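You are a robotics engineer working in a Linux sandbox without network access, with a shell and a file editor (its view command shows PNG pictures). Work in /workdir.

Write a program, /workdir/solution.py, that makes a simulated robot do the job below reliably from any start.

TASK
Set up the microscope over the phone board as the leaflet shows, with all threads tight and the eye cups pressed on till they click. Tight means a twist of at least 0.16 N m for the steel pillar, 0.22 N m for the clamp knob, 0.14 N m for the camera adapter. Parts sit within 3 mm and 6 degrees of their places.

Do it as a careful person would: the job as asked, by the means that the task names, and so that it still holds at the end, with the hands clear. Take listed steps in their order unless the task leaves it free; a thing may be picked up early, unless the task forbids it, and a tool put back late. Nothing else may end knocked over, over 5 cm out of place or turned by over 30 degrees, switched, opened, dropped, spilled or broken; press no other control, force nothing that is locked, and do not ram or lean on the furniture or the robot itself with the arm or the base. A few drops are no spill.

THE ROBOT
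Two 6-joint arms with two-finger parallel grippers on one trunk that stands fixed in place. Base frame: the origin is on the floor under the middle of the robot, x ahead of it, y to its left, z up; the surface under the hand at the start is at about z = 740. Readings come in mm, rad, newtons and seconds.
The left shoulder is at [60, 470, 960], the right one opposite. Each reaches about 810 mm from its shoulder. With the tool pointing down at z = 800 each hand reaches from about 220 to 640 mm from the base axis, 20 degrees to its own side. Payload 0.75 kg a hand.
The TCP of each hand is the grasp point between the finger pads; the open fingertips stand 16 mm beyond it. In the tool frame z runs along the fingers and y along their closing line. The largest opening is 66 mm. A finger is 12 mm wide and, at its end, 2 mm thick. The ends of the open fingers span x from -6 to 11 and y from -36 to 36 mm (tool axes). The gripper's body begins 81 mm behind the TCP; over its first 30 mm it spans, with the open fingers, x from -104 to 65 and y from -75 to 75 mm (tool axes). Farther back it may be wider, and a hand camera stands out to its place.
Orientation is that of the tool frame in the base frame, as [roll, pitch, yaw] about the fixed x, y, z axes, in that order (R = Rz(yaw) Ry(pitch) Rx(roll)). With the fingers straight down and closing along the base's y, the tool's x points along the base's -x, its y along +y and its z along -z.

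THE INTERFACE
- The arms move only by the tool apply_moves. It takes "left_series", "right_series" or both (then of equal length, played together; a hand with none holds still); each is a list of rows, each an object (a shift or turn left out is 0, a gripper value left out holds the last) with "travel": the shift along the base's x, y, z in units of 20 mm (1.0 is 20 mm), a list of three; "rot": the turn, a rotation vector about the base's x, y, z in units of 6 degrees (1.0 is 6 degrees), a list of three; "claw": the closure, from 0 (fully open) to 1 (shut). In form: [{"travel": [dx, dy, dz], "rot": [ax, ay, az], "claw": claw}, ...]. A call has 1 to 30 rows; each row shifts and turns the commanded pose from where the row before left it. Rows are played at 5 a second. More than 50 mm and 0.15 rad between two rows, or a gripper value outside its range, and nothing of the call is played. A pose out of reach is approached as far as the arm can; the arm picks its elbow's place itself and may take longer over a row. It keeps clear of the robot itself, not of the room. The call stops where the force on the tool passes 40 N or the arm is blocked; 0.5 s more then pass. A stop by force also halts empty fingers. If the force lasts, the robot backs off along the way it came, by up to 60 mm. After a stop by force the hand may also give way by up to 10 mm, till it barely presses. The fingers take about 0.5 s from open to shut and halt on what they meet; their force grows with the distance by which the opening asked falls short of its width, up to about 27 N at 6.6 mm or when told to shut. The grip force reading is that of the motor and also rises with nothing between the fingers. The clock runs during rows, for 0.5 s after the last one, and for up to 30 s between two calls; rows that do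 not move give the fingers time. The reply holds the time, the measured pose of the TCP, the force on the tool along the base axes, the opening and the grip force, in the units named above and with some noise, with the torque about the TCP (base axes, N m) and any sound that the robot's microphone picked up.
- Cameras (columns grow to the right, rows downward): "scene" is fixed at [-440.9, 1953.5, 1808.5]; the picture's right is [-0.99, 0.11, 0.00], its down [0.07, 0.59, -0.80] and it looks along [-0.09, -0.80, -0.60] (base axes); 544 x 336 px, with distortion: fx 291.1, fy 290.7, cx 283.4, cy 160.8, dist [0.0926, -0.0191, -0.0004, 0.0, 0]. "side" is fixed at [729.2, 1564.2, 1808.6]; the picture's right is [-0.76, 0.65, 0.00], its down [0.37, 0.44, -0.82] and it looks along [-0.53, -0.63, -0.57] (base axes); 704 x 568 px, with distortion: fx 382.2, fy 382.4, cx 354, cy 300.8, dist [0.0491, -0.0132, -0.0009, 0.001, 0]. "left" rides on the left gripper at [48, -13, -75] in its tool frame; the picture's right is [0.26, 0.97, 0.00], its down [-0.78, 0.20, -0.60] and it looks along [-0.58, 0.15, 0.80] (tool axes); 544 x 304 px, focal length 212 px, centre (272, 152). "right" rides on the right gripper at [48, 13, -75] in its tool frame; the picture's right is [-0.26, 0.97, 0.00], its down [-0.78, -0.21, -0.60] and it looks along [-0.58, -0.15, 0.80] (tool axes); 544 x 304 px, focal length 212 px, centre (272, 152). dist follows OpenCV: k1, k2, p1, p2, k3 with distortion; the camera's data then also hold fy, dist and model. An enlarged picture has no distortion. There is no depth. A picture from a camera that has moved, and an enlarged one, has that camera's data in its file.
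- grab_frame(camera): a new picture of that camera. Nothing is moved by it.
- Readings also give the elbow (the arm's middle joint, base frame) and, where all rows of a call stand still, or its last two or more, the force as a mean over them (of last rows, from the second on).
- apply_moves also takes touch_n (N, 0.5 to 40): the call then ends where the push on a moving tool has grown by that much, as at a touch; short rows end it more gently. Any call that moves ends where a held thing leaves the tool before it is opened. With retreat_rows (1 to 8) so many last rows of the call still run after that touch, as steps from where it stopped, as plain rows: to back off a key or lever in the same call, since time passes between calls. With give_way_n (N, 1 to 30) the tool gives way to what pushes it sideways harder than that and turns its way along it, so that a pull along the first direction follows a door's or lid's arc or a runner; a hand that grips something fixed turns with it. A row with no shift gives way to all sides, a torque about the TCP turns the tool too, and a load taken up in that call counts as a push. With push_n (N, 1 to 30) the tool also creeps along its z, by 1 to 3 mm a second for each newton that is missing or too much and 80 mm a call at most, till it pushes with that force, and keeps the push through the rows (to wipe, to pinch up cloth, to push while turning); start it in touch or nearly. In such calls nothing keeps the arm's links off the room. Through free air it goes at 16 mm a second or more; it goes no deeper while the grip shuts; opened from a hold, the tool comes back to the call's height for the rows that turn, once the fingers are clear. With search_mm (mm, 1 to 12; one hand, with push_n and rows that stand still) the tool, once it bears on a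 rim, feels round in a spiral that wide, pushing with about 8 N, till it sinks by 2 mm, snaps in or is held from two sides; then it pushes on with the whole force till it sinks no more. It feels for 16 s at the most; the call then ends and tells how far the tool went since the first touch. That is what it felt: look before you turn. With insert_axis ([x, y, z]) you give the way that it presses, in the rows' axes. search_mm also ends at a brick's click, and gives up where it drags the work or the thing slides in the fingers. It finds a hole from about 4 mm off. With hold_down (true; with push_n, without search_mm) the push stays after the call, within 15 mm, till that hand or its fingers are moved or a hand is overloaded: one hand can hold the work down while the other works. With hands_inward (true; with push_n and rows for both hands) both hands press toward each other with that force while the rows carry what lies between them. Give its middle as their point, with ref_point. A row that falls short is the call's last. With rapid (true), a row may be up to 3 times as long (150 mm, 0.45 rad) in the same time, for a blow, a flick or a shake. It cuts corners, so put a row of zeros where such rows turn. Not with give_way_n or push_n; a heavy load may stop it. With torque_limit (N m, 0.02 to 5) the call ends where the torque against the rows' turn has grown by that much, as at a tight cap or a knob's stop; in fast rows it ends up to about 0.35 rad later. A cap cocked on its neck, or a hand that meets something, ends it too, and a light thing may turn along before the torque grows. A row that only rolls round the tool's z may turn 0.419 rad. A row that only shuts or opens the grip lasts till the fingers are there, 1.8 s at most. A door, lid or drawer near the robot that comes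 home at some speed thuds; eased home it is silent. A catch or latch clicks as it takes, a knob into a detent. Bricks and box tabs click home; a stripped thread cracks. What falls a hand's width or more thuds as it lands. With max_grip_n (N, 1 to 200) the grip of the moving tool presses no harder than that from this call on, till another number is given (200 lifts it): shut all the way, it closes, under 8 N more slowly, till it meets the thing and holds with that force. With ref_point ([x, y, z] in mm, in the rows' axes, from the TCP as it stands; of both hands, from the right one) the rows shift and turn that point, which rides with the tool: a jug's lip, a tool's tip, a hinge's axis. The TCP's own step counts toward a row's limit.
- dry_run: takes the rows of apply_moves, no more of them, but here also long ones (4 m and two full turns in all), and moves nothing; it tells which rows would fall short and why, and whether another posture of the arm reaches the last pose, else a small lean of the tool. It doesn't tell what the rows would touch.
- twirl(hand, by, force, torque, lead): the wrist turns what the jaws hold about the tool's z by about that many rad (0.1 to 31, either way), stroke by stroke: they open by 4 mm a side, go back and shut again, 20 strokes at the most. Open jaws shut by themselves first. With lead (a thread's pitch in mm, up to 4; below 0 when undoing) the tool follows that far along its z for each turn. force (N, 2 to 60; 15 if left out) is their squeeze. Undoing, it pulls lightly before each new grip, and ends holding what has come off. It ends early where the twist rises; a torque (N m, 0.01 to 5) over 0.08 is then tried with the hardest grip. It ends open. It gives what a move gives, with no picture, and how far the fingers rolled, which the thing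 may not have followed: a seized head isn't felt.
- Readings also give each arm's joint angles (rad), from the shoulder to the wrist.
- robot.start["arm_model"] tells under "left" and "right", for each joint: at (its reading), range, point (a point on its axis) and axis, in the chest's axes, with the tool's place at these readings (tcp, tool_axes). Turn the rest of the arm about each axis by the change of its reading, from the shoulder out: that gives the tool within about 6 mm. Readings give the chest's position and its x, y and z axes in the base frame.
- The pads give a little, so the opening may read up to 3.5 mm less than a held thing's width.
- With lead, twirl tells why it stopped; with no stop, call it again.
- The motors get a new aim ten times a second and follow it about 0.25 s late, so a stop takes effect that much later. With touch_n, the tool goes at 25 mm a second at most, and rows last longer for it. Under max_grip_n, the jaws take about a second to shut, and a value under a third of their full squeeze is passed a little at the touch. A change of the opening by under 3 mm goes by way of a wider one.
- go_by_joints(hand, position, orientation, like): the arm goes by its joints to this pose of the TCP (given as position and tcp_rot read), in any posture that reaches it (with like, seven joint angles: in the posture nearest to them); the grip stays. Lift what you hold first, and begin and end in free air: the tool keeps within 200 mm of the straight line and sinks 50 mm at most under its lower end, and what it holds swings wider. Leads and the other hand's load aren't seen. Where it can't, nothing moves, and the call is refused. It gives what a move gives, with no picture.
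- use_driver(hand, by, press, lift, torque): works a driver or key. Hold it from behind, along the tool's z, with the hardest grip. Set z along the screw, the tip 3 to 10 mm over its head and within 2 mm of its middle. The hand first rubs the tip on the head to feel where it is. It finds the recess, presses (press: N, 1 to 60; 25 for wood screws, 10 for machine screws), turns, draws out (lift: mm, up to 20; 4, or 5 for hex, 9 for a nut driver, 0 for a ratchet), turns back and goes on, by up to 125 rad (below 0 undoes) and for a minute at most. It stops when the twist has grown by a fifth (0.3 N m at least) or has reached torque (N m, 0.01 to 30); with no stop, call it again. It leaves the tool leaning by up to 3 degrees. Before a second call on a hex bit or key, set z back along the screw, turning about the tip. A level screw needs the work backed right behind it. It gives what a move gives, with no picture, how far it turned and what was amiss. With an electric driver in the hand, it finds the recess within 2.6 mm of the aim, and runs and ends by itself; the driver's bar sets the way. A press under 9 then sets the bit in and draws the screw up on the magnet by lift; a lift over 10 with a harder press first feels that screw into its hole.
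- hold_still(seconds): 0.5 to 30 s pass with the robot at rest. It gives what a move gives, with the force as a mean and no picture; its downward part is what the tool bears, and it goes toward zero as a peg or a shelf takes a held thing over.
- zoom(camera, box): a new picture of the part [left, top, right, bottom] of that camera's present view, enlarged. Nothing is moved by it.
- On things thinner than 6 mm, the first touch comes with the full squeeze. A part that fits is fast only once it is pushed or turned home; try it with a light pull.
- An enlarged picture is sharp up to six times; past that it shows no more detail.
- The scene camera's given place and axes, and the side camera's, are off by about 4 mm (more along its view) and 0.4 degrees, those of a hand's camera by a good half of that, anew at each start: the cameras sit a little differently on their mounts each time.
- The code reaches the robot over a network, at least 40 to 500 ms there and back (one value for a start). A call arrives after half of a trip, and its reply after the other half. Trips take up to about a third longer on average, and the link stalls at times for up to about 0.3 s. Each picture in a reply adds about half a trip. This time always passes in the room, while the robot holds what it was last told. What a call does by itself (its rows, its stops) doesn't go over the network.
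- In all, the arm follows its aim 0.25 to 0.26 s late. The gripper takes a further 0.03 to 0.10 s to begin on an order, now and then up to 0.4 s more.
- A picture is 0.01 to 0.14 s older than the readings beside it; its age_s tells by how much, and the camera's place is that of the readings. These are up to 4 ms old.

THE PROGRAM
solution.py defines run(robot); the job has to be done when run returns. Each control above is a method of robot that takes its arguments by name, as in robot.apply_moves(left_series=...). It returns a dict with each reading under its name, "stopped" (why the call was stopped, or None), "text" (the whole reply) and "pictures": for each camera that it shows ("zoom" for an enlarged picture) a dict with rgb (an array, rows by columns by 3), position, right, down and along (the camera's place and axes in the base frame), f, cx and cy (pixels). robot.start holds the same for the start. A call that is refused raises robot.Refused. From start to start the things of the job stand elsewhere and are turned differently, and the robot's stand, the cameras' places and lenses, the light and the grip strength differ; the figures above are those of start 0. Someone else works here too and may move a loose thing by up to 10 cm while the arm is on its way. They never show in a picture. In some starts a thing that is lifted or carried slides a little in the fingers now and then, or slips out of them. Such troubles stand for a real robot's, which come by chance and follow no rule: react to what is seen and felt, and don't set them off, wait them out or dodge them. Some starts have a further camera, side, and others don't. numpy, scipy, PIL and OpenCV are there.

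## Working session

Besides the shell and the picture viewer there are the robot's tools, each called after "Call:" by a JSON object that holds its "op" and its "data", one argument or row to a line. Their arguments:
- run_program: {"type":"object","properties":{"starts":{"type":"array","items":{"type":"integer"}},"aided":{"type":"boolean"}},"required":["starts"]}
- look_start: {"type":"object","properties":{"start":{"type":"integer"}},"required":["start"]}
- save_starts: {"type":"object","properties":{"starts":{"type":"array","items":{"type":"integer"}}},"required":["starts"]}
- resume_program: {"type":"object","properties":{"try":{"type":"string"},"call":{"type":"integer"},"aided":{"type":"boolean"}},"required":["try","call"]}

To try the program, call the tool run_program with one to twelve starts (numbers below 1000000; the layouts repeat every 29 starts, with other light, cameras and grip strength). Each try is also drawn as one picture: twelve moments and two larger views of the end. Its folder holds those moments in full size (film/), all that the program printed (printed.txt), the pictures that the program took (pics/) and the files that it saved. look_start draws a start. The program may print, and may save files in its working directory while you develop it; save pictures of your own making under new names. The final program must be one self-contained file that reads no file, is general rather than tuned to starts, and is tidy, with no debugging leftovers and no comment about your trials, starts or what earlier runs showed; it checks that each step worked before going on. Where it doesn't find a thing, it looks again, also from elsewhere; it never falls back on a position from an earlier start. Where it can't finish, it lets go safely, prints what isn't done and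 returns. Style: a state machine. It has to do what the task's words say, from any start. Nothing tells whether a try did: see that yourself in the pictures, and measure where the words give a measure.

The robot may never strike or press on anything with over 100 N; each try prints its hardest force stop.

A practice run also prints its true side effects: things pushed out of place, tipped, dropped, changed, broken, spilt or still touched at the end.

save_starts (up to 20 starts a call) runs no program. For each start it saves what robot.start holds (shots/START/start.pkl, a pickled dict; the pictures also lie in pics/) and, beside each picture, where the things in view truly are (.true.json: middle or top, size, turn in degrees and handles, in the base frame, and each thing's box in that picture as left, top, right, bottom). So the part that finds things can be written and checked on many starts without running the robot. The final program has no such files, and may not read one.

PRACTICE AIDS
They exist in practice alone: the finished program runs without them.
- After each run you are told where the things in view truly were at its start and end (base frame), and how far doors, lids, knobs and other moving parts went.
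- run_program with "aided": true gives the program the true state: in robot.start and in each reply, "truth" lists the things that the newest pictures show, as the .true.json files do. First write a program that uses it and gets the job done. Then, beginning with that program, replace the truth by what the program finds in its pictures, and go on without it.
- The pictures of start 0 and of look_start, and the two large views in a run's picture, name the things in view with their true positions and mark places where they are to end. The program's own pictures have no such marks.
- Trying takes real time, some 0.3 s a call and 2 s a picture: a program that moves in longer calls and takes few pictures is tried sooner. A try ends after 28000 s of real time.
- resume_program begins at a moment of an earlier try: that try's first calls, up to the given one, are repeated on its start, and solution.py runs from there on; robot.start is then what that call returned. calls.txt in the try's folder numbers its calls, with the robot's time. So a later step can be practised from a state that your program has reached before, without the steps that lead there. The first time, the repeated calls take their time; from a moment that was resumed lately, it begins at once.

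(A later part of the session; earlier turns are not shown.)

```bash
cd /workdir; cat src/10_geometry.py src/20_shape.py
```

```text
import copy
import itertools

import cv2
import numpy as np
from scipy.linalg import block_diag
from scipy.spatial import ConvexHull
from scipy.spatial.transform import Rotation

# --------------------------------------------------------------------------
# Poses (4 x 4, mm) and small pose changes (shift, rotation vector)
# --------------------------------------------------------------------------

DEG = np.pi / 180
EYE = np.eye(4)
UP = np.array([0.0, 0.0, 1.0])
TABLE = 740.0


def unit(v):
    v = np.asarray(v, float)
    return v / np.maximum(np.linalg.norm(v, axis=-1, keepdims=True), 1e-12)


def norm(v):
    return float(np.linalg.norm(v))


def wrap(angle):
    return (angle + np.pi) % (2 * np.pi) - np.pi


def rotation(vector):
    return cv2.Rodrigues(np.asarray(vector, float))[0]


def rotvec(R):
    return Rotation.from_matrix(R).as_rotvec()


def pose(R=None, p=(0, 0, 0)):
    T = np.eye(4)
    if R is not None:
        T[:3, :3] = R
    T[:3, 3] = p
    return T


def shift(x, y, z):
    return pose(p=(x, y, z))


def turn_x(a):
    c, s = np.cos(a), np.sin(a)
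    return np.array([[1, 0, 0, 0], [0, c, -s, 0], [0, s, c, 0], [0, 0, 0, 1.0]])


def turn_y(a):
    c, s = np.cos(a), np.sin(a)
    return np.array([[c, 0, s, 0], [0, 1, 0, 0], [-s, 0, c, 0], [0, 0, 0, 1.0]])


def turn_z(a):
    c, s = np.cos(a), np.sin(a)
    return np.array([[c, -s, 0, 0], [s, c, 0, 0], [0, 0, 1, 0], [0, 0, 0, 1.0]])


def inv(T):
    return pose(T[:3, :3].T, -T[:3, :3].T @ T[:3, 3])


def apply(T, points):
    return np.asarray(points, float) @ T[:3, :3].T + T[:3, 3]


def nudge(delta):
    return pose(rotation(delta[3:]), delta[:3])


def offset(A, B):
    """The small change that takes A to B, in A's own axes."""
    D = inv(A) @ B
    return np.r_[D[:3, 3], rotvec(D[:3, :3])]


def adjoint(T):
    """Carries a small change from T's own axes to its parent's."""
    R, (x, y, z) = T[:3, :3], T[:3, 3]
    cross = np.array([[0, -z, y], [z, 0, -x], [-y, x, 0]])
    return np.block([[R, cross @ R], [np.zeros((3, 3)), R]])


def between(A, B, t):
    return pose(rotation(t * rotvec(B[:3, :3] @ A[:3, :3].T)) @ A[:3, :3],
                A[:3, 3] + t * (B[:3, 3] - A[:3, 3]))


def angle_between(a, b):
    return float(np.arccos(np.clip(unit(a) @ unit(b), -1, 1)))


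def heading(T):
    return float(np.arctan2(T[1, 0], T[0, 0]))


def spread(across, along, tilt, spin):
    """Covariance of a pose: mm across and along its z, degrees of tilt and spin."""
    return np.diag(np.array([across, across, along, tilt * DEG, tilt * DEG, spin * DEG]) ** 2)


# --------------------------------------------------------------------------
# Shapes: edges for the camera fits, solids for hiding and collision tests,
# and coloured surface points for telling the parts apart
# --------------------------------------------------------------------------

SHARP, ROUNDED, AXIS, HOLLOW = range(4)
BLACK, WHITE, METAL, RED, YELLOW, CYAN, BLUE, GREEN, GREY = range(9)


class Solid:
    """A convex body given by its planes, or a tube round its frame's z."""

    def __init__(self, frame, planes=None, corners=None, tube=None, skin=0.25):
        self.to_local, self.planes, self.tube, self.skin = inv(frame), planes, tube, skin
        if tube:
            radius, _, low, high = tube
            corners = [(radius, 0, low), (-radius, 0, high)]
        corners = apply(frame, corners)
        self.middle = (corners.min(0) + corners.max(0)) / 2
        self.size = np.linalg.norm(corners - self.middle, axis=1).max()

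    def distance(self, points):
        p = apply(self.to_local, points)
        if self.planes is not None:
            d = p @ self.planes[:, :3].T - self.planes[:, 3]
            if len(self.planes) == 6:
                return np.linalg.norm(np.maximum(d, 0), axis=-1) + np.minimum(d.max(-1), 0)
            return d.max(-1)
        radius, bore, low, high = self.tube
        r = np.hypot(p[..., 0], p[..., 1])
        a = np.maximum(r - radius, bore - r) if bore else r - radius
        b = np.maximum(low - p[..., 2], p[..., 2] - high)
        return np.hypot(np.maximum(a, 0), np.maximum(b, 0)) + np.minimum(np.maximum(a, b), 0)

    def hides(self, eye, points, margin):
        """Which lines of sight pass through this solid grown by the margin."""
        grow = margin - self.skin
        o = apply(self.to_local, eye)
        d = apply(self.to_local, points) - o
        if self.planes is not None:
            planes = self.planes
        else:
            planes = np.array([[0, 0, 1, self.tube[3]], [0, 0, -1, -self.tube[2]]], float)
        rate = d @ planes[:, :3].T
        rate = np.where(np.abs(rate) < 1e-9, 1e-9, rate)
        t = (planes[:, 3] + grow - planes[:, :3] @ o) / rate
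        first = np.maximum(np.where(rate < 0, t, 0).max(1), 0)
        last = np.minimum(np.where(rate > 0, t, 1).min(1), 1 - max(grow, 0) * 2 / np.linalg.norm(d, axis=1))
        if self.tube is None:
            return first < last
        a = np.maximum(d[:, 0] ** 2 + d[:, 1] ** 2, 1e-9)
        mid = -(d[:, :2] @ o[:2]) / a
        miss = o[:2] @ o[:2] - a * mid ** 2
        half = np.sqrt(np.maximum((self.tube[0] + grow) ** 2 - miss, 0) / a)
        first, last = np.maximum(first, mid - half), np.minimum(last, mid + half)
        if not self.tube[1]:
            return first < last
        half = np.sqrt(np.maximum((self.tube[1] - grow) ** 2 - miss, 0) / a)
        return (first < last) & ((first < mid - half) | (last > mid + half))


class Shape:
    def __init__(self, step=1.5):
        self.step, self.solids, self._edges, self._skin = step, [], [], []

    def edge(self, frame, points, tangent, n1, n2, radius, kind, weight):
        points = np.atleast_2d(points)
        if weight:
            ones = np.ones((len(points), 1))
            vectors = [(v * ones) @ frame[:3, :3].T for v in (tangent, n1, n2)]
            self._edges.append(np.hstack([apply(frame, points), *vectors,
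                                          np.reshape(radius, (-1, 1)) * ones, kind * ones, weight * ones]))

    def paint(self, frame, points, normal, colour):
        points = np.atleast_2d(points)
        ones = np.ones((len(points), 1))
        self._skin.append(np.hstack([apply(frame, points), (normal * ones) @ frame[:3, :3].T, colour * ones]))

    def stations(self, length, step=None, inset=0.0):
        count = max(1, int(round(length / (step or self.step) + 0.237)))
        return (inset + (np.arange(count) + 0.5) / count * (1 - 2 * inset))[:, None]

    def circle(self, radius, step=None):
        count = 4 * max(2, int(round(radius * 1.57 / (step or self.step) + 0.237)))
        a = (np.arange(count) + 0.5) * 2 * np.pi / count
        return np.c_[np.cos(a), np.sin(a), 0 * a]

    def line(self, frame, a, b, n1, n2, radius=0.0, kind=SHARP, weight=1.0):
        a, b = np.asarray(a, float), np.asarray(b, float)
        self.edge(frame, a + (b - a) * self.stations(norm(b - a), inset=0.04), unit(b - a),
                  unit(n1), unit(n2), radius, kind, weight)

    def lathe(self, steps, frame=EYE, bore=0.0, floor=None, weight=1.0, foot=0.4, bore_colour=None):
        """A turned body from (radius, low, high, colour, low fillet, high fillet) steps."""
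        steps = [tuple(s) + (0.0,) * (6 - len(s)) for s in steps]
        for i, (r, low, high, colour, *fillets) in enumerate(steps):
            below = steps[i - 1][0] if i else 0.0
            above = steps[i + 1][0] if i + 1 < len(steps) else 0.0
            for z, sign, other, f in ((low, -1, below, fillets[0]), (high, 1, above, fillets[1])):
                out = self.circle(r)
                along = np.cross(UP, out)
                if other < r:
                    w = weight * (foot if i == 0 and sign < 0 else 1)
                    self.edge(frame, out * (r - f) + UP * (z - sign * f), along, out, sign * UP, f,
                              ROUNDED if f else SHARP, w)
                    inner = max(other, bore)
                    for t in self.stations(r - inner, 4.0):
                        ring = inner + t * (r - inner)
                        self.paint(frame, self.circle(ring[0], 4.0) * ring + UP * z, sign * UP, colour)
                elif other == r and sign > 0:
                    self.edge(frame, out * r + UP * z, along, out, out, 0, SHARP, weight)
                elif other > r and colour != steps[i + sign][3]:
                    self.edge(frame, out * r + UP * z, along, out, -sign * UP, 0, HOLLOW, weight * 0.5)
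            if high - low - sum(fillets) > 1.4:
                self.line(frame, UP * (low + fillets[0]), UP * (high - fillets[1]), UP, UP, r, AXIS, weight)
            out = self.circle(r, 4.0)
            for t in self.stations(high - low, 4.0):
                self.paint(frame, out * r + UP * (low + t * (high - low)), out, colour)
            skin = 0.25 + 0.3 * max(fillets)
            if bore and floor is not None and low < floor:
                self.solids.append(Solid(frame, tube=(r, 0, low, min(floor, high)), skin=skin))
                low = floor
            if low < high:
                self.solids.append(Solid(frame, tube=(r, bore, low, high), skin=skin))
        if bore:
            out = self.circle(bore)
            along = np.cross(UP, out)
            self.edge(frame, out * bore + UP * steps[-1][2], along, -out, UP, 0, SHARP, weight)
            if floor is None:
                self.edge(frame, out * bore + UP * steps[0][1], along, -out, -UP, 0, SHARP, weight * foot)
        return self

    def mark(self, frame, radius, z, colour=None, weight=1.0):
        """A round patch of another colour on a flat face."""
        out = self.circle(radius)
        self.edge(frame, out * radius + UP * z, np.cross(UP, out), UP, UP, 0, SHARP, weight)
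        if colour is not None:
            for rows in self._skin:
                local = apply(inv(frame), rows[:, :3])
                rows[(np.hypot(local[:, 0], local[:, 1]) < radius) & (abs(local[:, 2] - z) < 0.1), 6] = colour
        return self

    def box(self, low, high, colour, frame=EYE, corner=0.0, fillet=0.0, weight=1.0, foot=0.4, hidden=()):
        """A block whose upright edges are rounded by `corner`, the others by `fillet`."""
        low, high = np.array(low, float), np.array(high, float)
        middle, half = (low + high) / 2, (high - low) / 2
        frame = frame @ pose(p=middle)
        corner = max(corner, fillet)
        kind = ROUNDED if fillet else SHARP
        planes = [np.r_[s * np.eye(3)[k], half[k]] for k in range(3) for s in (1, -1)]
        for side in range(4):
            T = frame @ turn_z(side * np.pi / 2)
            a, b, c = half[side % 2], half[1 - side % 2], half[2]
            for sign, w in ((1, weight), (-1, weight * foot)):
                z = sign * (c - fillet)
                if side not in hidden:
                    self.line(T, (a - fillet, corner - b, z), (a - fillet, b - corner, z), (1, 0, 0), sign * UP,
                              fillet, kind, w)
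                if corner > 2.5:
                    out = self.circle(corner)
                    out = out[:len(out) // 4]
                    self.edge(T, out * (corner - fillet) + (a - corner, b - corner, z), np.cross(UP, out), out,
                              sign * UP, fillet, kind, w)
            if c - fillet > 1.6 and side not in hidden and (side + 1) % 4 not in hidden:
                self.line(T, (a - corner, b - corner, fillet - c), (a - corner, b - corner, c - fillet),
                          (1, 0, 0), (0, 1, 0), corner, ROUNDED if corner else SHARP, weight)
            if corner > 1:
                n = turn_z((side + 0.5) * np.pi / 2)[:3, 0]
                planes.append(np.r_[n, (a + b - 2 * corner) * 0.7071 + corner * 0.93])
        gap = max(4.0, half.max() / 10)
        for k, sign in itertools.product(range(3), (1, -1)):
            axes = [[sign * half[k]] if j == k else (self.stations(2 * half[j], gap)[:, 0] * 2 - 1) * half[j]
                    for j in range(3)]
            self.paint(frame, list(itertools.product(*axes)), sign * np.eye(3)[k], colour)
        self.solids.append(Solid(frame, np.array(planes), [-half, half], skin=0.25 + 0.3 * fillet))
        return self

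    def hull(self, corners, colour, frame=EYE, fillet=0.0, weight=0.0):
        """The convex body round some corners, grown by `fillet`."""
        corners = np.asarray(corners, float)
        equations = ConvexHull(corners).equations * (1, 1, 1, -1)
        planes = equations[np.sort(np.unique(equations.round(4) + 0.0, axis=0, return_index=True)[1])]
        touching = abs(planes[:, :3] @ corners.T - planes[:, 3:]) < 0.01
        for i, j in itertools.combinations(range(len(corners)), 2):
            faces = planes[touching[:, i] & touching[:, j], :3]
            if weight and len(faces) == 2:
                self.line(frame, corners[i], corners[j], *faces, fillet, ROUNDED if fillet else SHARP, weight)
        for plane, face in zip(planes, touching):
            middle = corners[face].mean(0)
            points = np.vstack([middle, (2 * corners[face] + middle) / 3, (corners[face] + 2 * middle) / 3])
            self.paint(frame, points + fillet * plane[:3], plane[:3], colour)
        planes = np.vstack([planes, planes[:1]]) if len(planes) == 6 else planes
        self.solids.append(Solid(frame, planes + (0, 0, 0, fillet), corners, skin=0.25 + 0.5 * fillet))
        self.solids[-1].size += 2 * fillet
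        return self

    def done(self):
        self.edges = np.vstack(self._edges) if self._edges else np.zeros((0, 15))
        skin = np.vstack(self._skin)
        lifted = skin[:, :3] + 0.4 * skin[:, 3:6]
        self.skin = skin[self.distance(lifted) > 0]
        self.low, self.high = skin[:, :3].min(0), skin[:, :3].max(0)
        self.middle = (self.low + self.high) / 2
        self.size = np.linalg.norm(skin[:, :3] - self.middle, axis=1).max() + 2
        return self

    def distance(self, points):
        return np.min([s.distance(points) for s in self.solids], axis=0)

    def hides(self, eye, points, margin=0.0):
        hidden = np.zeros(len(points), bool)
        rays = unit(points - eye)
        for s in self.solids:
            to = s.middle - eye
            near = ~hidden & (to @ to - (rays @ to) ** 2 < (s.size + margin) ** 2)
            if near.any():
                hidden[near] = s.hides(eye, points[near], margin)
        return hidden

    def outline(self, eye):
        """Points, tangents and weights of the edges that face an eye (all in the shape's axes),
        and the way that each leads out of the body's silhouette (zero on inner edges)."""
        axis = self.edges[self.edges[:, 13] == AXIS]
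        flipped = axis * np.r_[1, 1, 1, -1, -1, -1, np.ones(9)]
        rows = np.vstack([self.edges, flipped])
        p, t, n1, n2, radius, kind = rows[:, :3], rows[:, 3:6], rows[:, 6:9], rows[:, 9:12], rows[:, 12], rows[:, 13]
        view = p - eye
        flat = view - t * (view * t).sum(1, keepdims=True)
        reach = np.linalg.norm(flat, axis=1)
        side = unit(np.cross(t, flat))
        side *= np.where((kind != AXIS) & ((side * (n1 + n2)).sum(1) < 0), -1, 1)[:, None]
        sine = np.minimum(radius / np.maximum(reach, 1e-6), 0.99)[:, None]
        points = p + radius[:, None] * (side * np.sqrt(1 - sine ** 2) - unit(flat) * sine)
        view = unit(points - eye)
        f1, f2 = -(view * n1).sum(1), -(view * n2).sum(1)
        rim = (kind == AXIS) | ((f1 * f2 < 0) & (kind != HOLLOW))
        crease = (np.minimum(f1, f2) > 0.06) & ((kind == SHARP) | (kind == HOLLOW))
        keep = (rim | crease) & (reach > 0.25 * np.linalg.norm(p - eye, axis=1))
        return points[keep], t[keep], rows[keep, 14], (side * rim[:, None])[keep], np.flatnonzero(keep)
```

```bash
cd /workdir; cat src/25_parts.py src/30_vision.py
```

```text
# --------------------------------------------------------------------------
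# The kit. Each part's frame is at the foot of its axis, turned as the
# leaflet shows it built in, with the operator toward -x.
# --------------------------------------------------------------------------

PLATE, STAGE_X, STUD_X, SOCKET_Y = 18.0, -15.0, 75.0, 66.0
RING_X, PORT_X = -90.0, 13.0
TUBES = [shift(-42.2, y, 119.0) @ turn_y(-35 * DEG) for y in (31.3, -31.3)]
LAMP_HEAD = shift(0, 0, 68) @ turn_y(124 * DEG)


def add_rims(shape, frame, x, y, width, height, length, colour, weight):
    for side in (frame, frame @ turn_z(np.pi)):
        shape.box((-x - width, y, 0), (x + width, y + width, height), colour, side, weight=weight, foot=1)
        for edge in (-x - width, x):
            shape.box((edge, y - length, 0), (edge + width, y, height), colour, side, weight=weight, foot=1,
                      hidden=(1,))


def add_socket(shape, frame, outer, inner, height, colour):
    shape.box((-outer, -outer, 0), (outer, outer, height), colour, frame, foot=1)
    shape.solids.pop()
    for side in range(4):
        T = frame @ turn_z(side * np.pi / 2)
        shape.hull(list(itertools.product((inner, outer), (-outer, outer), (0, height))), colour, T)


def base_shape():
    s = Shape(2.0).box((-107.5, -85, 0), (107.5, 85, PLATE), WHITE, corner=14, fillet=2, foot=0.2)
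    add_rims(s, shift(STAGE_X, 0, PLATE), 28.7, 44.8, 3.0, 3.0, 22.6, BLACK, 0.6)
    for y in (SOCKET_Y, -SOCKET_Y):
        add_socket(s, shift(STAGE_X, y, PLATE), 9.1, 5.2, 16.0, BLACK)
    return s.lathe([(5, PLATE, PLATE + 12.5, METAL, 0, 1)], shift(STUD_X, 0, 0), weight=0.5)


def mat_shape():
    s = Shape().box((-28, -44, 0), (28, 44, 6), CYAN, corner=5, fillet=0.8)
    add_rims(s, shift(0, 0, 6), 13.8, 29.8, 2.0, 2.5, 14, CYAN, 0.15)
    return s


def board_shape():
    s = Shape(1.2).box((-13, -29, 0), (13, 29, 3.2), GREEN, corner=1.5)
    s.box((-11, 2, 3.2), (11, 25, 4.8), METAL, foot=1)
    return s.box((-6, -14, 3.2), (6, -2, 4.2), BLACK, weight=0.6)


def lamp_shape():
    s = Shape(1.0).box((-4.5, -4.5, 0), (4.5, 4.5, 18), METAL, fillet=0.7, foot=1)
    s.lathe([(6, 18, 68, BLACK)], foot=1).lathe([(10, -11.7, 14.3, BLACK, 2.5, 0.5)], LAMP_HEAD, foot=1)
    return s.mark(LAMP_HEAD, 8, 14.3, WHITE)


def arm_shape():
    s = Shape().lathe([(18, 0, 40, WHITE)], bore=10.3).lathe([(33, 0, 18, WHITE)], shift(RING_X, 0, 0), bore=25.3)
    s.box((-56, -16, 0), (-13, 16, 38), WHITE, fillet=2, weight=0.6)
    s.box((-64, -12, 0), (-55, 12, 17.9), WHITE, weight=0)
    for side in (1, -1):
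        s.lathe([(15, 20, 35, BLACK, 1, 1)], shift(-36.7, 0, 20.2) @ turn_x(side * np.pi / 2), foot=1)
    return s


def head_shape():
    s = Shape().lathe([(25, 0, 43.2, BLACK, 1, 0), (29.3, 43.2, 51.3, WHITE)])
    s.hull([(x, side * y, z) for side in (1, -1) for x, y, z in (
        (27, 24.7, 54), (27, 24.7, 92.7), (-10, 24.7, 92.7), (-10, 24.7, 54), (-22, 14, 54), (-22, 14, 92.7))],
        WHITE, fillet=3, weight=0.3)
    s.lathe([(12.8, 95.7, 109.7, BLACK), (5.8, 109.7, 117.6, METAL, 0, 1)], shift(PORT_X, 0, 0))
    for tube in TUBES:
        s.lathe([(16, -58.9, -23.7, WHITE, 3, 0), (14.3, -23.7, 0, BLACK)], tube, bore=12, floor=-23.7)
    return s


def holder_shape():
    s = Shape(2.0).box((-20, -50, 0), (20, 50, 6), GREY, fillet=1)
    for y in (25, -25):
        add_socket(s, shift(0, y, 6), 9, 5.2, 12, GREY)
    return s


def leaflet_shape():
    return Shape(6.0).box((0, -210, 0), (4, 210, 297), WHITE, turn_y(20 * DEG), foot=1)


SHAPES = {name: shape.done() for name, shape in {
    "base": base_shape(),
    "stage mat": mat_shape(),
    "phone board": board_shape(),
    "spot lamp": lamp_shape(),
    "steel pillar": Shape().lathe([(20, 0, 8, METAL), (14, 8, 95, METAL), (10, 95, 158, METAL, 0, 1),
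                                   (4, 158, 173, METAL, 0, 1)]),
    "red collar": Shape(1.2).lathe([(18, 0, 25, RED)], bore=10.3),
    "focus arm": arm_shape(),
    "brass washer": Shape(1.2).lathe([(16, 0, 5, YELLOW)], bore=4.4),
    "clamp knob": Shape(1.2).lathe([(9.5, 0, 10, BLACK), (20, 10, 22, BLACK, 2, 2)], bore=0),
    "microscope head": head_shape(),
    "camera adapter": Shape(1.2).lathe([(15, 0, 34, METAL)], bore=12, floor=14),
    "blue camera": Shape(1.2).lathe([(11.6, 0, 19, METAL, 1), (19, 19, 54, BLUE, 2.2, 2.2)]).mark(EYE, 14, 54, BLACK),
    "eyepiece": Shape(1.2).lathe([(11.6, 0, 22, METAL, 1), (15, 22, 35.5, BLACK), (15, 35.5, 37.3, WHITE),
                                  (15, 37.3, 44, BLACK, 0, 0.5), (12.8, 44, 50, BLACK, 0, 1)]).mark(EYE, 9, 50),
    "eye cup": Shape(1.2).lathe([(16.8, 0, 8.8, BLACK), (18, 8.8, 16, BLACK)], bore=13.3),
    "board rest": Shape(2.0).box((-30, -40, 0), (30, 40, 4), WHITE, corner=6, fillet=1).box(
        (-8, -22, 4), (8, 22, 12), WHITE, weight=0),
    "lamp holder": holder_shape(),
    "leaflet": leaflet_shape(),
}.items()}


# --------------------------------------------------------------------------
# The gripper, in the tool frame
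# --------------------------------------------------------------------------

OPEN, TIP = 66.0, 16.0
FINGER_LINES = [((8.7, 0.2, 16.8), (-0.7, 0.0, 16.2)), ((-0.7, 0.0, 16.2), (-11.0, 7.0, -45.0)),
                ((8.7, 1.0, 16.8), (19.0, 22.0, -30.0))]


def finger_shape(side):
    flip = np.array([1, side, 1])
    s = Shape(1.0)
    s.hull(flip * [(8.7, 0.2, 16.8), (8.7, 1.0, 16.8), (-0.7, 0, 16.2), (-0.7, 1.0, 16.2), (22, 6.5, -42),
                   (22, 28, -42), (-11, 6.5, -42), (-11, 28, -42)], BLACK)
    s.hull(flip * [(x, y, z) for x, z, low, high in ((22, -42, 6.5, 28), (-11, -42, 6.5, 28), (29, -49, 7, 30),
                                                     (29, -58, 8, 32), (22, -81, 8, 32), (-15, -81, 8, 32))
                   for y in (low, high)], BLACK)
    return s.done()


FINGERS = {side: finger_shape(side) for side in (1, -1)}


def finger_bodies(tool, opening):
    return [Body(shape, tool @ shift(0, side * opening / 2, 0), margin=1.0) for side, shape in FINGERS.items()]


def finger_balls():
    """Balls (x, y, z, radius) that fill the +y finger when shut."""
    balls = []
    for z in (14.5, 11, 7, 2, -4, -11, -19, -28, -39, -52, -68):
        back = min(TIP - z, 60)
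        inner, outer = 0.1 * max(back - 25, 0), 2.6 + 0.47 * back
        low, high = min(-6, -0.7 - 0.2 * back), 9.5 + 0.22 * back + 6 * (z == -52)
        radius = (outer - inner) / 2
        count = max(2, int((high - low) / (1.6 * radius + 1)))
        balls += [(x, inner + radius, z, radius) for x in np.linspace(low + 0.8 * radius, high - 0.8 * radius, count)]
    return np.array(balls)


FINGER_BALLS = finger_balls()
PALM_BALLS = np.array([(x, y, -96, 18) for x in (-10, 12) for y in np.linspace(-60, 60, 7)]
                      + [(0, 0, -125, 30), (0, 0, -160, 34), (-45, 0, -135, 22), (-80, 0, -122, 30)], float)


# --------------------------------------------------------------------------
# Pictures, and fitting shapes to their edges
# --------------------------------------------------------------------------

BINS = 8


class Picture:
    """One picture with its lens; `T` is the camera's pose (x right, y down, z along)."""

    def __init__(self, data, T, blockers=()):
        self.rgb, self.T, self.blockers = data["rgb"], T, list(blockers)
        self.f, self.centre = float(data["f"]), np.array([data["cx"], data["cy"]], float) - 0.5
        self.height, self.width = self.rgb.shape[:2]
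        image = self.rgb.astype(np.float32)
        grey = image.mean(2, keepdims=True)
        self.gx, self.gy = self.slopes(cv2.GaussianBlur(grey + 1.5 * cv2.GaussianBlur(image - grey, (0, 0), 0.7),
                                                        (0, 0), 0.9))
        self.boost = 60 / (cv2.GaussianBlur(grey, (0, 0), 1.5) + 22)
        tone = np.log(image + 22) * 60
        self.tone = 1.5 * tone - 0.5 * tone.mean(2, keepdims=True)
        self.noise = max(0.35, float(np.percentile((np.sqrt((self.gx ** 2).mean(2)) * self.boost)[::3, ::3], 45)))
        self._fields = {}

    @staticmethod
    def slopes(image):
        return (cv2.Sobel(image, cv2.CV_32F, 1, 0, scale=0.125), cv2.Sobel(image, cv2.CV_32F, 0, 1, scale=0.125))

    def project(self, points):
        """Pixels of points given in the camera's axes."""
        return self.f * points[..., :2] / np.maximum(points[..., 2:], 1.0) + self.centre

    def inside(self, pixels, border=2):
        return ((pixels > border) & (pixels < (self.width - 1 - border, self.height - 1 - border))).all(-1)

    def sample(self, image, pixels):
        flat = pixels.reshape(len(pixels), -1, 2).astype(np.float32)
        out = cv2.remap(image, flat[..., 0], flat[..., 1], cv2.INTER_LINEAR, borderMode=cv2.BORDER_REPLICATE)
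        return out.reshape(pixels.shape[:-1] + (-1,))

    def field(self, scale):
        """For each edge direction, how near each pixel of the shrunk picture is to such an edge."""
        if scale not in self._fields:
            small = cv2.resize(self.tone, None, fx=1 / scale, fy=1 / scale, interpolation=cv2.INTER_AREA)
            gx, gy = self.slopes(cv2.GaussianBlur(small, (0, 0), 0.8))
            xx, yy, xy = (gx * gx).mean(2), (gy * gy).mean(2), (gx * gy).mean(2)
            angle = 0.5 * np.arctan2(2 * xy, xx - yy)
            power = np.sqrt(xx + yy)
            v, u = np.mgrid[:len(small), :small.shape[1]].astype(np.float32)
            ridge = np.ones(power.shape, bool)
            for sign in (1, -1):
                ridge &= power >= cv2.remap(power, u + sign * np.cos(angle), v + sign * np.sin(angle),
                                            cv2.INTER_LINEAR, borderMode=cv2.BORDER_REPLICATE)
            strength = ridge * power ** 2 / (power ** 2 + (4 * self.noise) ** 2)
            planes = []
            for k in range(BINS):
                plane = (strength * np.cos(angle - k * np.pi / BINS) ** 12).astype(np.float32)
                near = np.minimum(cv2.GaussianBlur(plane, (0, 0), 1.3) * 3.3, 1)
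                planes.append(near - 0.6 * cv2.GaussianBlur(near, (0, 0), 5))
            self._fields[scale] = np.array(planes)
        return self._fields[scale]

    def crossings(self, pixels, normals, reach):
        """The edges met along each normal: their distances and how clear they are."""
        s = np.arange(-reach - 1, reach + 2, dtype=float)
        tangents = normals[:, ::-1] * (1, -1)
        grid = (pixels[:, None, None] + s[:, None, None] * normals[:, None, None]
                + np.arange(-3, 4, 1.5)[:, None] * tangents[:, None, None])
        gx, gy = self.sample(self.gx, grid).mean(2), self.sample(self.gy, grid).mean(2)
        nx, ny = normals[:, 0, None, None], normals[:, 1, None, None]
        across = np.sqrt(((gx * nx + gy * ny) ** 2).mean(2))
        along = ((gx * ny - gy * nx) ** 2).mean(2)[:, 1:-1]
        a, b, c = across[:, :-2], across[:, 1:-1], across[:, 2:]
        peak = (b >= a) & (b > c) & self.inside(grid[:, 1:-1, 2], 1)
        place = s[1:-1] + np.clip(0.5 * (c - a) / np.maximum(2 * b - a - c, 1e-6), -0.5, 0.5)
        power = b * self.sample(self.boost, grid[:, 1:-1, 2])[..., 0] / self.noise
        clear = peak * power ** 3 / (power ** 3 + 2.6 ** 3) * (b ** 2 / (b ** 2 + 4 * along + 1e-9)) ** 2
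        clear *= 0.6 + 0.4 * power / (power + 12)
        best = np.argsort(-clear, axis=1)[:, :5]
        return np.take_along_axis(place, best, 1), np.take_along_axis(clear, best, 1)

    def in_sight(self, points, bodies, own):
        """Which points (base frame) no body hides from the camera."""
        eye = self.T[:3, 3]
        free = np.ones(len(points), bool)
        rays = unit(points - eye)
        for body in list(bodies) + self.blockers:
            to = apply(body.T, body.shape.middle) - eye
            near = free & (to @ to - np.maximum(rays @ to, 0) ** 2 < (body.shape.size + 3) ** 2)
            if near.any():
                back = inv(body.T)
                margin = 0.0 if body is own else body.margin
                free[near] = ~body.shape.hides(apply(back, eye), apply(back, points[near]), margin)
        return free

    def outline(self, body, bodies):
        """The body's visible edge points: camera-frame points, pixels, normals, weights."""
        T = inv(self.T) @ body.T
        p, t, w, out, index = body.shape.outline(inv(T)[:3, 3])
        x = apply(T, p)
        pixels = self.project(x)
        keep = (x[:, 2] > 15) & self.inside(pixels, 4)
        keep[keep] = self.in_sight(apply(body.T, p[keep]), bodies, body)
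        x, pixels = x[keep], pixels[keep]
        along = self.project(x + t[keep] @ T[:3, :3].T) - pixels
        length = np.linalg.norm(along, axis=1)
        w = w[keep] * np.minimum(length * body.shape.step / 6, 1)
        return x, pixels, unit(along[:, ::-1] * (1, -1)), w, index[keep]


class Body:
    """A shape at a pose."""

    def __init__(self, shape, T, margin=0.0):
        self.shape, self.T, self.margin = shape, T, margin


class Unknown:
    """A pose that a fit may change, with the bodies and cameras that ride on it."""

    def __init__(self, T, cov, riders):
        self.T, self.start, self.info = T, T, np.linalg.inv(cov)
        self.cov, self.riders = cov, [(r, inv(T) @ r.T) for r in riders]

    def place(self, T):
        self.T = T
        for rider, mount in self.riders:
            rider.T = T @ mount

    def carries(self, thing):
        return any(thing is rider for rider, _ in self.riders)


class Fit:
    """Moves the unknown poses till the bodies' edges lie on the pictures' edges."""

    def __init__(self, pictures, bodies, unknowns, others=()):
        self.pictures, self.bodies, self.unknowns = pictures, bodies, unknowns
        self.solids = list(bodies) + [b for b in others if not any(b is a for a in bodies)]
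        self.support = {}

    def traces(self, only=None):
        """For each body in each picture: its edge points and how their pixels follow the unknowns."""
        for picture, body in itertools.product(self.pictures, self.bodies):
            signs = [u.carries(body) - u.carries(picture) for u in self.unknowns]
            if not any(signs) or (only is not None and not signs[only]):
                continue
            x, pixels, normals, weights, index = picture.outline(body, self.solids)
            if len(x) < 3:
                continue
            lens = np.zeros((len(x), 2, 3))
            lens[:, 0, 0] = lens[:, 1, 1] = picture.f / x[:, 2]
            lens[:, :, 2] = -picture.f * x[:, :2] / x[:, 2:] ** 2
            flow = np.zeros((len(x), 2, 6 * len(signs)))
            for k, (unknown, sign) in enumerate(zip(self.unknowns, signs)):
                if sign:
                    T = inv(picture.T) @ unknown.T
                    rows = lens @ T[:3, :3]
                    local = apply(inv(T), x)[:, None]
                    flow[:, :, 6 * k:6 * k + 6] = sign * np.concatenate([rows, np.cross(local, rows)], 2)
            yield picture, body, pixels, normals, weights, flow, index

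    def search(self, k, keep=1):
        """Tries many poses within one unknown's spread and returns the best few that differ."""
        unknown, rng = self.unknowns[k], np.random.default_rng(0)
        traces = [(p, px, n, w, flow[:, :, 6 * k:6 * k + 6]) for p, _, px, n, w, flow, _ in self.traces(k)]
        if not traces:
            return [unknown.T]
        every = max(1, sum(len(t[1]) for t in traces) // 220)
        traces = [(p, px[::every], n[::every], w[::every], flow[::every]) for p, px, n, w, flow in traces]
        root = np.linalg.cholesky(unknown.cov)
        across = np.vstack([np.einsum("nk,nkj->nj", n, flow) for _, _, n, _, flow in traces]) @ root
        _, gain, axes = np.linalg.svd(across / np.sqrt(len(across)), full_matrices=False)
        if gain[0] < 0.8:
            return [unknown.T]

        def score(z, scale):
            total = -0.012 * np.maximum((z ** 2).sum(1) - 6, 0) * sum(t[3].sum() for t in traces) / 6
            delta = (z @ axes @ root.T).astype(np.float32)
            for picture, pixels, normals, weights, flow in traces:
                field = picture.field(scale)
                moved = pixels[..., None].astype(np.float32) + flow.astype(np.float32) @ delta.T
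                u, v = ((moved + 0.5) / scale).astype(int).transpose(1, 0, 2)
                bins = np.round(np.arctan2(normals[:, 1], normals[:, 0]) / np.pi * BINS).astype(int) % BINS
                there = (u >= 0) & (v >= 0) & (u < field.shape[2]) & (v < field.shape[1])
                total += weights @ (field[bins[:, None], v * there, u * there] * there)
            return total

        scale = next(s for s in (1, 2, 3, 4, 6) if s == 6 or np.prod(np.maximum(gain * 2.2 / s, 1)) < 2500)
        z = rng.normal(size=(3000, len(gain))) * np.where(gain > 0.7 * scale, 1.25, 0.3)
        z[0] = 0
        while True:
            for size in (1.2, 0.6):
                z = self.distinct(z, score(z, scale), gain / scale, 8)
                step = np.minimum(size * scale / gain, 0.7)
                z = np.vstack([z, np.repeat(z, 70, 0) + rng.normal(size=(70 * len(z), len(gain))) * step])
            if scale == 1:
                break
            scale //= 2
        z = self.distinct(z, score(z, 1), gain / 1.5, keep)
        return [unknown.T @ nudge(root @ axes.T @ row) for row in z]

    @staticmethod
    def distinct(z, scores, gain, count):
        z, chosen = z[np.argsort(-scores)], []
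        while len(z) and len(chosen) < count:
            chosen.append(z[0])
            z = z[np.linalg.norm((z - z[0]) * gain, axis=1) > 1.5]
        return np.array(chosen)

    def refine(self, widths=(3.0, 1.8, 1.1, 0.8)):
        """Gauss-Newton on softly chosen edges; returns the evidence for the result."""
        size = 6 * len(self.unknowns)
        prior = block_diag(*[u.info for u in self.unknowns])
        for width in widths:
            self.rows = []
            for picture, body, pixels, normals, weights, flow, index in self.traces():
                places, clear = picture.crossings(pixels, normals, int(2.5 * width + 2))
                self.rows.append((picture, body, np.einsum("nk,nkj->nj", normals, flow), places, clear, weights,
                                  pixels, normals, index))
            self.support = {}
            if not self.rows:
                return -np.inf
            J, places, clear, weights = (np.concatenate([r[k] for r in self.rows]) for k in (2, 3, 4, 5))
            away = np.concatenate([offset(u.start, u.T) for u in self.unknowns])
            delta = np.zeros(size)
            for _ in range(5):
                gaps = places - (J @ delta)[:, None]
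                match = clear * np.exp(-0.5 * (gaps / width) ** 2)
                found = match.sum(1)
                trust = weights * found / (found + 0.25) * 0.25 / width ** 2
                gap = (match * gaps).sum(1) / (found + 1e-9)
                seen = (J.T * trust) @ J
                delta += np.linalg.solve(seen + prior, J.T @ (trust * gap) - prior @ (away + delta))
            for k, unknown in enumerate(self.unknowns):
                unknown.place(unknown.T @ nudge(delta[6 * k:6 * k + 6]))
        self.cov, self.seen = np.linalg.inv(seen + prior), seen
        hit = np.minimum((clear * np.exp(-0.5 * (gaps / 1.2) ** 2)).max(1) / 0.7, 1)
        ends = np.cumsum([len(r[5]) for r in self.rows])
        for row, hits in zip(self.rows, np.split(hit, ends[:-1])):
            got, total = self.support.get(id(row[1]), (0.0, 0.0))
            self.support[id(row[1])] = (got + hits @ row[5], total + row[5].sum())
        away = away + delta
        self.surprise = float(np.sqrt(away @ prior @ away))
        return float((hit - 0.3) @ weights) - 0.5 * self.surprise ** 2

    def run(self, tries=3):
        """Searches each unknown in turn, then refines all of them together."""
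        best = -np.inf
        for k, unknown in enumerate(self.unknowns):
            before, results = [u.T for u in self.unknowns], []
            for T in self.search(k, tries):
                for u, old in zip(self.unknowns, before):
                    u.place(old)
                unknown.place(T)
                alone = Fit(self.pictures, self.bodies, [unknown], self.solids)
                results.append((alone.refine((2.5, 1.2)), unknown.T))
            unknown.place(max(results, key=lambda r: r[0])[1])
        return max(best, self.refine((1.8, 1.1, 0.8)))

    def share(self, body):
        """The share of the body's expected edges that the pictures show."""
        got, total = self.support.get(id(body), (0.0, 0.0))
        return got / (total + 3)
```

```bash
cd /workdir; cat src/40_arm.py; cat tools/dev.py tools/truth.py
```

```text
# --------------------------------------------------------------------------
# One arm: kinematics, the errors of its readings, and joint-level moves
# --------------------------------------------------------------------------

UPPER_ARM, FOREARM, HAND = np.array([59.55, 0, 300.0]), 300.0, 199.74
LOWEST = np.array([-3.0, -1.7, 0.42, -2.95, -1.7, -2.98])
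HIGHEST = np.array([3.0, 1.2, 2.75, 2.95, 1.95, 2.98])
WRIST_BEND = 0.22
FRICTION = np.array([4.7, 12.5, 6.0, 2.0, 2.5, 1.7]) / 1000
SOFTNESS = np.array([20.0, 3.3, 3.3, 18.0, 15.0, 60.0]) / 1000
JOINT_AXES = (2, 1, 1, 2, 1, 2)


class Trouble(Exception):
    """A step did not go as planned; it may be tried again."""


class Blocked(Trouble):
    """A move was stopped on its way."""


def link_frames(q):
    """Frames of the six joints and of the tool, seen from the shoulder."""
    frames = [turn_z(q[0])]
    for step in (turn_y(q[1]), pose(p=UPPER_ARM) @ turn_y(q[2]), shift(0, 0, FOREARM) @ turn_z(q[3]),
                 turn_y(q[4]), turn_z(q[5]), shift(0, 0, HAND)):
        frames.append(frames[-1] @ step)
    return frames


def jacobian(q):
    frames = link_frames(q)
    axes = np.array([T[:3, k] for T, k in zip(frames, JOINT_AXES)])
    levers = frames[6][:3, 3] - np.array([T[:3, 3] for T in frames[:6]])
    return np.vstack([np.cross(axes, levers).T, axes.T])


def joint_solution(T, bend):
    """Joints for a tool pose seen from the shoulder, with the wrist bent to the given side."""
    wrist = T[:3, 3] - HAND * T[:3, 2]
    upper, lean = norm(UPPER_ARM), np.arctan2(UPPER_ARM[0], UPPER_ARM[2])
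    cosine = (wrist @ wrist - upper ** 2 - FOREARM ** 2) / (2 * upper * FOREARM)
    elbow = np.arccos(np.clip(cosine, -1, 1))
    waist = np.arctan2(wrist[1], wrist[0])
    shoulder = (np.arctan2(np.hypot(wrist[0], wrist[1]), wrist[2]) - lean
                - np.arctan2(FOREARM * np.sin(elbow), upper + FOREARM * np.cos(elbow)))
    M = (turn_z(waist) @ turn_y(shoulder + elbow + lean))[:3, :3].T @ T[:3, :3]
    return np.array([waist, shoulder, elbow + lean, np.arctan2(bend * M[1, 2], bend * M[0, 2]),
                     bend * np.arccos(np.clip(M[2, 2], -1, 1)), np.arctan2(bend * M[2, 1], -bend * M[2, 0])])


def sag(q):
    """How far the arm's own weight turns each joint beyond its aim."""
    upper = np.sin(q[1] + 0.196)
    fore, hand = np.sin(q[1] + q[2]), link_frames(q)[6][:3, 2] @ (np.cos(q[0]), np.sin(q[0]), 0)
    elbow = 0.0098 * fore + 0.0012 * hand
    return np.array([0, 0.017 * upper + elbow, elbow, 0, 0.002 * hand, 0])


class Arm:
    def __init__(self, rig, name, side):
        self.rig, self.name = rig, name
        self.shoulder = np.array([60.0, 470.0 * side, 960.0])
        self.signs = np.array([-side, 1, 1, -side, 1, -side])
        self.errors = np.zeros(15)
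        self.read(rig.robot.start)
        self.given_mount = inv(self.read_tool) @ camera_pose(rig.robot.start["pictures"][name])
        self.aim = self.goal = self.q
        self.drag, self.trim = np.zeros(6), np.zeros(6)
        self.claw, self.held = OPEN, None

    def read(self, reply):
        self.read_tool = pose(Rotation.from_euler("xyz", reply[self.name + "_tcp_rot"]).as_matrix(),
                              reply[self.name + "_position"])
        self.bend = np.sign(reply[self.name + "_joint angles"][5]) or 1.0
        self.q = joint_solution(pose(p=-self.shoulder) @ self.read_tool, self.bend)
        self.opening, self.grip = reply[self.name + "_grip_width"], reply[self.name + "_grip_force"]
        self.force = np.array(reply.get(self.name + "_mean force", reply[self.name + "_wrist_force"]))
        self.moment = np.array(reply[self.name + "_moment"])

    def tool(self, q=None, errors=None):
        """The tool's true pose at these joint readings."""
        errors = self.errors if errors is None else errors
        return pose(p=self.shoulder + errors[6:9]) @ link_frames((self.q if q is None else q) + errors[:6])[6]

    def mount(self, errors=None):
        return self.given_mount @ nudge((self.errors if errors is None else errors)[9:])

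    def solve(self, T, bend=None):
        """Joint readings at which the tool is truly at T, or None."""
        local = pose(p=-self.shoulder - self.errors[6:9]) @ T
        q = wrap(joint_solution(local, bend or self.bend) - self.errors[:6])
        return q if self.allows(q, bend or self.bend) else None

    @staticmethod
    def allows(q, bend):
        return bool(np.all(q > LOWEST) and np.all(q < HIGHEST) and q[4] * bend > WRIST_BEND)

    def balls(self, q, opening):
        """Balls (x, y, z, radius) that fill the hand and the forearm."""
        origin = self.shoulder + self.errors[6:9]
        frames = link_frames(q + self.errors[:6])
        finger = FINGER_BALLS + (0, opening / 2, 0, 0)
        camera = np.r_[apply(self.given_mount, (0, 0, -10)), 14]
        hand = np.vstack([finger, finger * (1, -1, 1, 1), PALM_BALLS, camera])
        hand[:, :3] = apply(frames[6], hand[:, :3]) + origin
        along = np.linspace(0, 1, 7)[:, None]
        forearm = origin + frames[2][:3, 3] * (1 - along) + frames[3][:3, 3] * along
        return np.vstack([hand, np.c_[forearm, np.full(7, 38.0)]])

    def line(self, T, start=None, step=8.0):
        """Joints along the straight way to T, or None where there is no such way."""
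        q = self.goal if start is None else start
        A, path = self.tool(q), []
        change = offset(A, T)
        count = int(max(norm(change[:3]) / step, norm(change[3:]) / 0.05)) + 1
        for k in range(count):
            new = self.solve(between(A, T, (k + 1) / count), np.sign(q[4]))
            if new is None or abs(new - q).max() > 0.5:
                return None
            path.append(new)
            q = new
        return path

    def timed(self, path, speed):
        """One posture for each row along the path, easing in and out (speed in mm/s)."""
        corners = [self.goal] + list(path)
        dense = [self.goal]
        for a, b in zip(corners, corners[1:]):
            dense += list(np.linspace(a, b, int(abs(b - a).max() / 0.04) + 2)[1:])
        tools = [link_frames(q)[6] for q in dense]
        steps = np.array([offset(A, B) for A, B in zip(tools, tools[1:])])
        rows = np.max([np.linalg.norm(steps[:, :3], axis=1) / min(speed / 5, 38),
                       np.linalg.norm(steps[:, 3:], axis=1) / min(speed / 500, 0.115),
                       abs(np.diff(dense, axis=0)).max(1) / 0.2], axis=0) + 1e-9
        marks = np.r_[0, np.cumsum(rows)]
        count = int(marks[-1] + 0.999) + (2 if marks[-1] > 1.5 else 0) or 1
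        pace = np.minimum(np.minimum(np.arange(count) + 1, count - np.arange(count)) * 0.34, 1)
        times = np.cumsum(pace) / pace.sum() * marks[-1]
        return list(np.array([np.interp(times, marks, column) for column in np.transpose(dense)]).T)

    def follow(self, postures, opening=None, push=None, **options):
        """Plays one posture a row, aiming off by sag and friction, and by what a push (N) takes."""
        self.claw = self.claw if opening is None else opening
        for first in range(0, len(postures), 30):
            rows, before = [], link_frames(self.aim)[6]
            for q in postures[first:first + 30]:
                self.drag = np.clip(self.drag + (q - self.goal) / 0.0015, -1, 1)
                self.goal = q
                self.aim = q - sag(q) + FRICTION * self.drag + self.trim
                if push is not None:
                    self.aim = self.aim + SOFTNESS * (jacobian(q)[:3].T @ push) / 1000
                after = link_frames(self.aim)[6]
                rows.append({"travel": ((after - before)[:3, 3] / 20).tolist(),
                             "rot": (rotvec(after[:3, :3] @ before[:3, :3].T) / (6 * DEG)).tolist(),
                             "claw": float(np.clip(1 - self.claw / OPEN, 0, 1))})
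                before = after
            reply = self.rig.call("apply_moves", **{self.name + "_series": rows}, **options)
            if reply["stopped"] or any("reach" in key for key in reply):
                self.aim = self.goal = self.q
                raise Blocked(f"the {self.name} arm was stopped: {reply['stopped']}")

    def move(self, path, speed=190.0, **options):
        self.follow(self.timed(path, speed), **options)

    def slide(self, T, speed=60.0, **options):
        path = self.line(T)
        if path is None:
            raise Trouble(f"the {self.name} arm cannot go straight on")
        self.move(path, speed, **options)

    def settle(self, T, miss, limit, tries=4):
        """Corrects the aim till miss(tool) is under the limit."""
        target = self.solve(T)
        for _ in range(tries):
            if target is None or miss(self.tool()) < limit:
                break
            self.trim = np.clip(self.trim + 0.6 * (self.goal - self.q), -0.05, 0.05)
            self.goal = self.q
            self.follow([target])
        return miss(self.tool())

    def jump(self, q):
        """Goes by the robot's own joint move, which also brings aim and command together."""
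        T = pose(p=self.shoulder) @ link_frames(q)[6]
        self.rig.call("go_by_joints", hand=self.name, position=T[:3, 3].tolist(),
                      orientation=Rotation.from_matrix(T[:3, :3]).as_euler("xyz").tolist(),
                      like=np.insert(q * self.signs, 2, 0).tolist())
        self.aim, self.goal, self.trim, self.drag = q, self.q, np.zeros(6), np.zeros(6)

    def fingers(self):
        return finger_bodies(self.tool(), self.opening)

    def snap(self, points=None, most=6.0):
        """A picture of this hand's camera, enlarged round the given points."""
        if points is None:
            data = self.rig.call("grab_frame", camera=self.name)["pictures"][self.name]
        else:
            local = apply(inv(self.tool() @ self.mount()), points)
            pixels = self.rig.lens * local[:, :2] / np.maximum(local[:, 2:], 10) + FRAME / 2
            low, high = np.clip(pixels.min(0), 0, FRAME), np.clip(pixels.max(0), 0, FRAME)
            half = FRAME / 2 * np.clip(((high - low) / FRAME).max(), 1 / most, 1)
            middle = np.clip((low + high) / 2, half, FRAME - half)
            data = self.rig.call("zoom", camera=self.name, box=np.r_[middle - half, middle + half].tolist())
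            data = data["pictures"]["zoom"]
        q = joint_solution(pose(p=-self.shoulder) @ camera_pose(data) @ inv(self.given_mount), self.bend)
        tool = self.tool(q)
        picture = Picture(data, tool @ self.mount(), finger_bodies(tool, self.opening))
        picture.q, picture.tool, picture.arm = q, tool, self
        return picture


FRAME = np.array([544.0, 304.0])


def camera_pose(data):
    u, _, v = np.linalg.svd(np.array([data["right"], data["down"], data["along"]], float).T)
    return pose(u @ v, data["position"])


class Rig:
    """The robot with its two arms and its latest readings."""

    def __init__(self, robot):
        self.robot, self.lens, self.sounds = robot, robot.start["pictures"]["right"]["f"], []
        self.right, self.left = Arm(self, "right", -1), Arm(self, "left", 1)
        self.arms = [self.right, self.left]

    def call(self, tool, **arguments):
        try:
            reply = getattr(self.robot, tool)(**arguments)
        except self.robot.Refused as reason:
            raise Trouble(f"{tool} was refused: {reason}") from None
        for arm in self.arms:
            if arm.name + "_position" in reply:
                arm.read(reply)
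        self.sounds += [str(value) for key, value in reply.items() if "sound" in key or "heard" in key]
        return reply
import glob,pickle,sys,types,time
import numpy as np,cv2
np.set_printoptions(precision=2,suppress=True,linewidth=170)
def load(upto=999):
    m=types.ModuleType('sol'); sys.modules['sol']=m
    for f in sorted(glob.glob('/workdir/src/*.py')):
        if int(f.split('/')[-1][:2])<=upto: exec(compile(open(f).read(),f,'exec'),m.__dict__)
    return m
def picT(p):
    T=np.eye(4); R=np.array([p['right'],p['down'],p['along']]).T; u,_,v=np.linalg.svd(R); T[:3,:3]=u@v; T[:3,3]=p['position']; return T
def shots(run):
    "list of (picture data, last readings, camera)"
    L=pickle.load(open(f'/workdir/runs/{run}/log.pkl','rb')); out=[]; last=None
    for n,kw,r,qc in L:
        if 'left_position' in r: last=r
        if n in('zoom','grab_frame'): out.append((list(r['pictures'].values())[0],last,kw['camera'],qc))
    return out
def draw(pic,bodies,others=(),k=2,rot=True,text='',gain=1.0):
    im=cv2.resize((255*(pic.rgb[...,::-1]/255.)**(1/gain)).astype(np.uint8),None,fx=k,fy=k,interpolation=cv2.INTER_CUBIC)
    for b in bodies:
        x,px,n,w,_=pic.outline(b,list(bodies)+list(others))
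        if len(x)==0: continue
        pl,cl=pic.crossings(px,n,3); hit=(cl*np.exp(-0.5*(pl/1.2)**2)).max(1)
        for p,h in zip(px,hit):
            cv2.circle(im,tuple(np.round(((p+0.5)*k-0.5)*16).astype(int).tolist()),int(16*(1.0 if k>=2 else 0.6)),(0,255,0) if h>0.35 else (0,0,255),-1,cv2.LINE_AA,4)
    if rot: im=im[::-1,::-1].copy()
    cv2.putText(im,text,(3,14),0,0.5,(0,255,255),1)
    return im
def mont(ims,cols,out='/tmp/m.png'):
    H=max(i.shape[0] for i in ims);W=max(i.shape[1] for i in ims); rows=(len(ims)+cols-1)//cols
    M=np.zeros((rows*H,cols*W,3),np.uint8)
    for k,im in enumerate(ims): M[k//cols*H:k//cols*H+im.shape[0],k%cols*W:k%cols*W+im.shape[1]]=im
    cv2.imwrite(out,M)
import json,glob,pickle,numpy as np
def things(s):
    out=[]
    for f in glob.glob(f'/workdir/shots/{s}/pics/*.true.json'):
        for t in json.load(open(f))['things']:
            if not any(o['name']==t['name'] and o['centre']==t['centre'] for o in out): out.append(t)
    return sorted(out,key=lambda t:t['name'])
if __name__=='__main__':
    from collections import defaultdict
    D=defaultdict(list)
    for s in range(20):
        d=pickle.load(open(f'/workdir/shots/{s}/start.pkl','rb'))
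        print(s,list(d['pictures']), d['left_position'],d['right_position'],d['chest position'], d['pictures']['scene']['position'], d['pictures']['left']['f'], d['pictures']['right']['f'],d['pictures']['left']['rgb'].shape)
        for t in things(s): D[t['name']].append((s,t))
    for n,l in D.items():
        print(n, l[0][1]['size'], set(k for s,t in l for k in t))
        print('   '+'; '.join(f"{s}:{t['centre'][0]:.0f},{t['centre'][1]:.0f},{t['centre'][2]:.0f} y{t['yaw']:.0f}"+(f" t{t['tilt']}" if t['tilt'] else '') for s,t in l))
```

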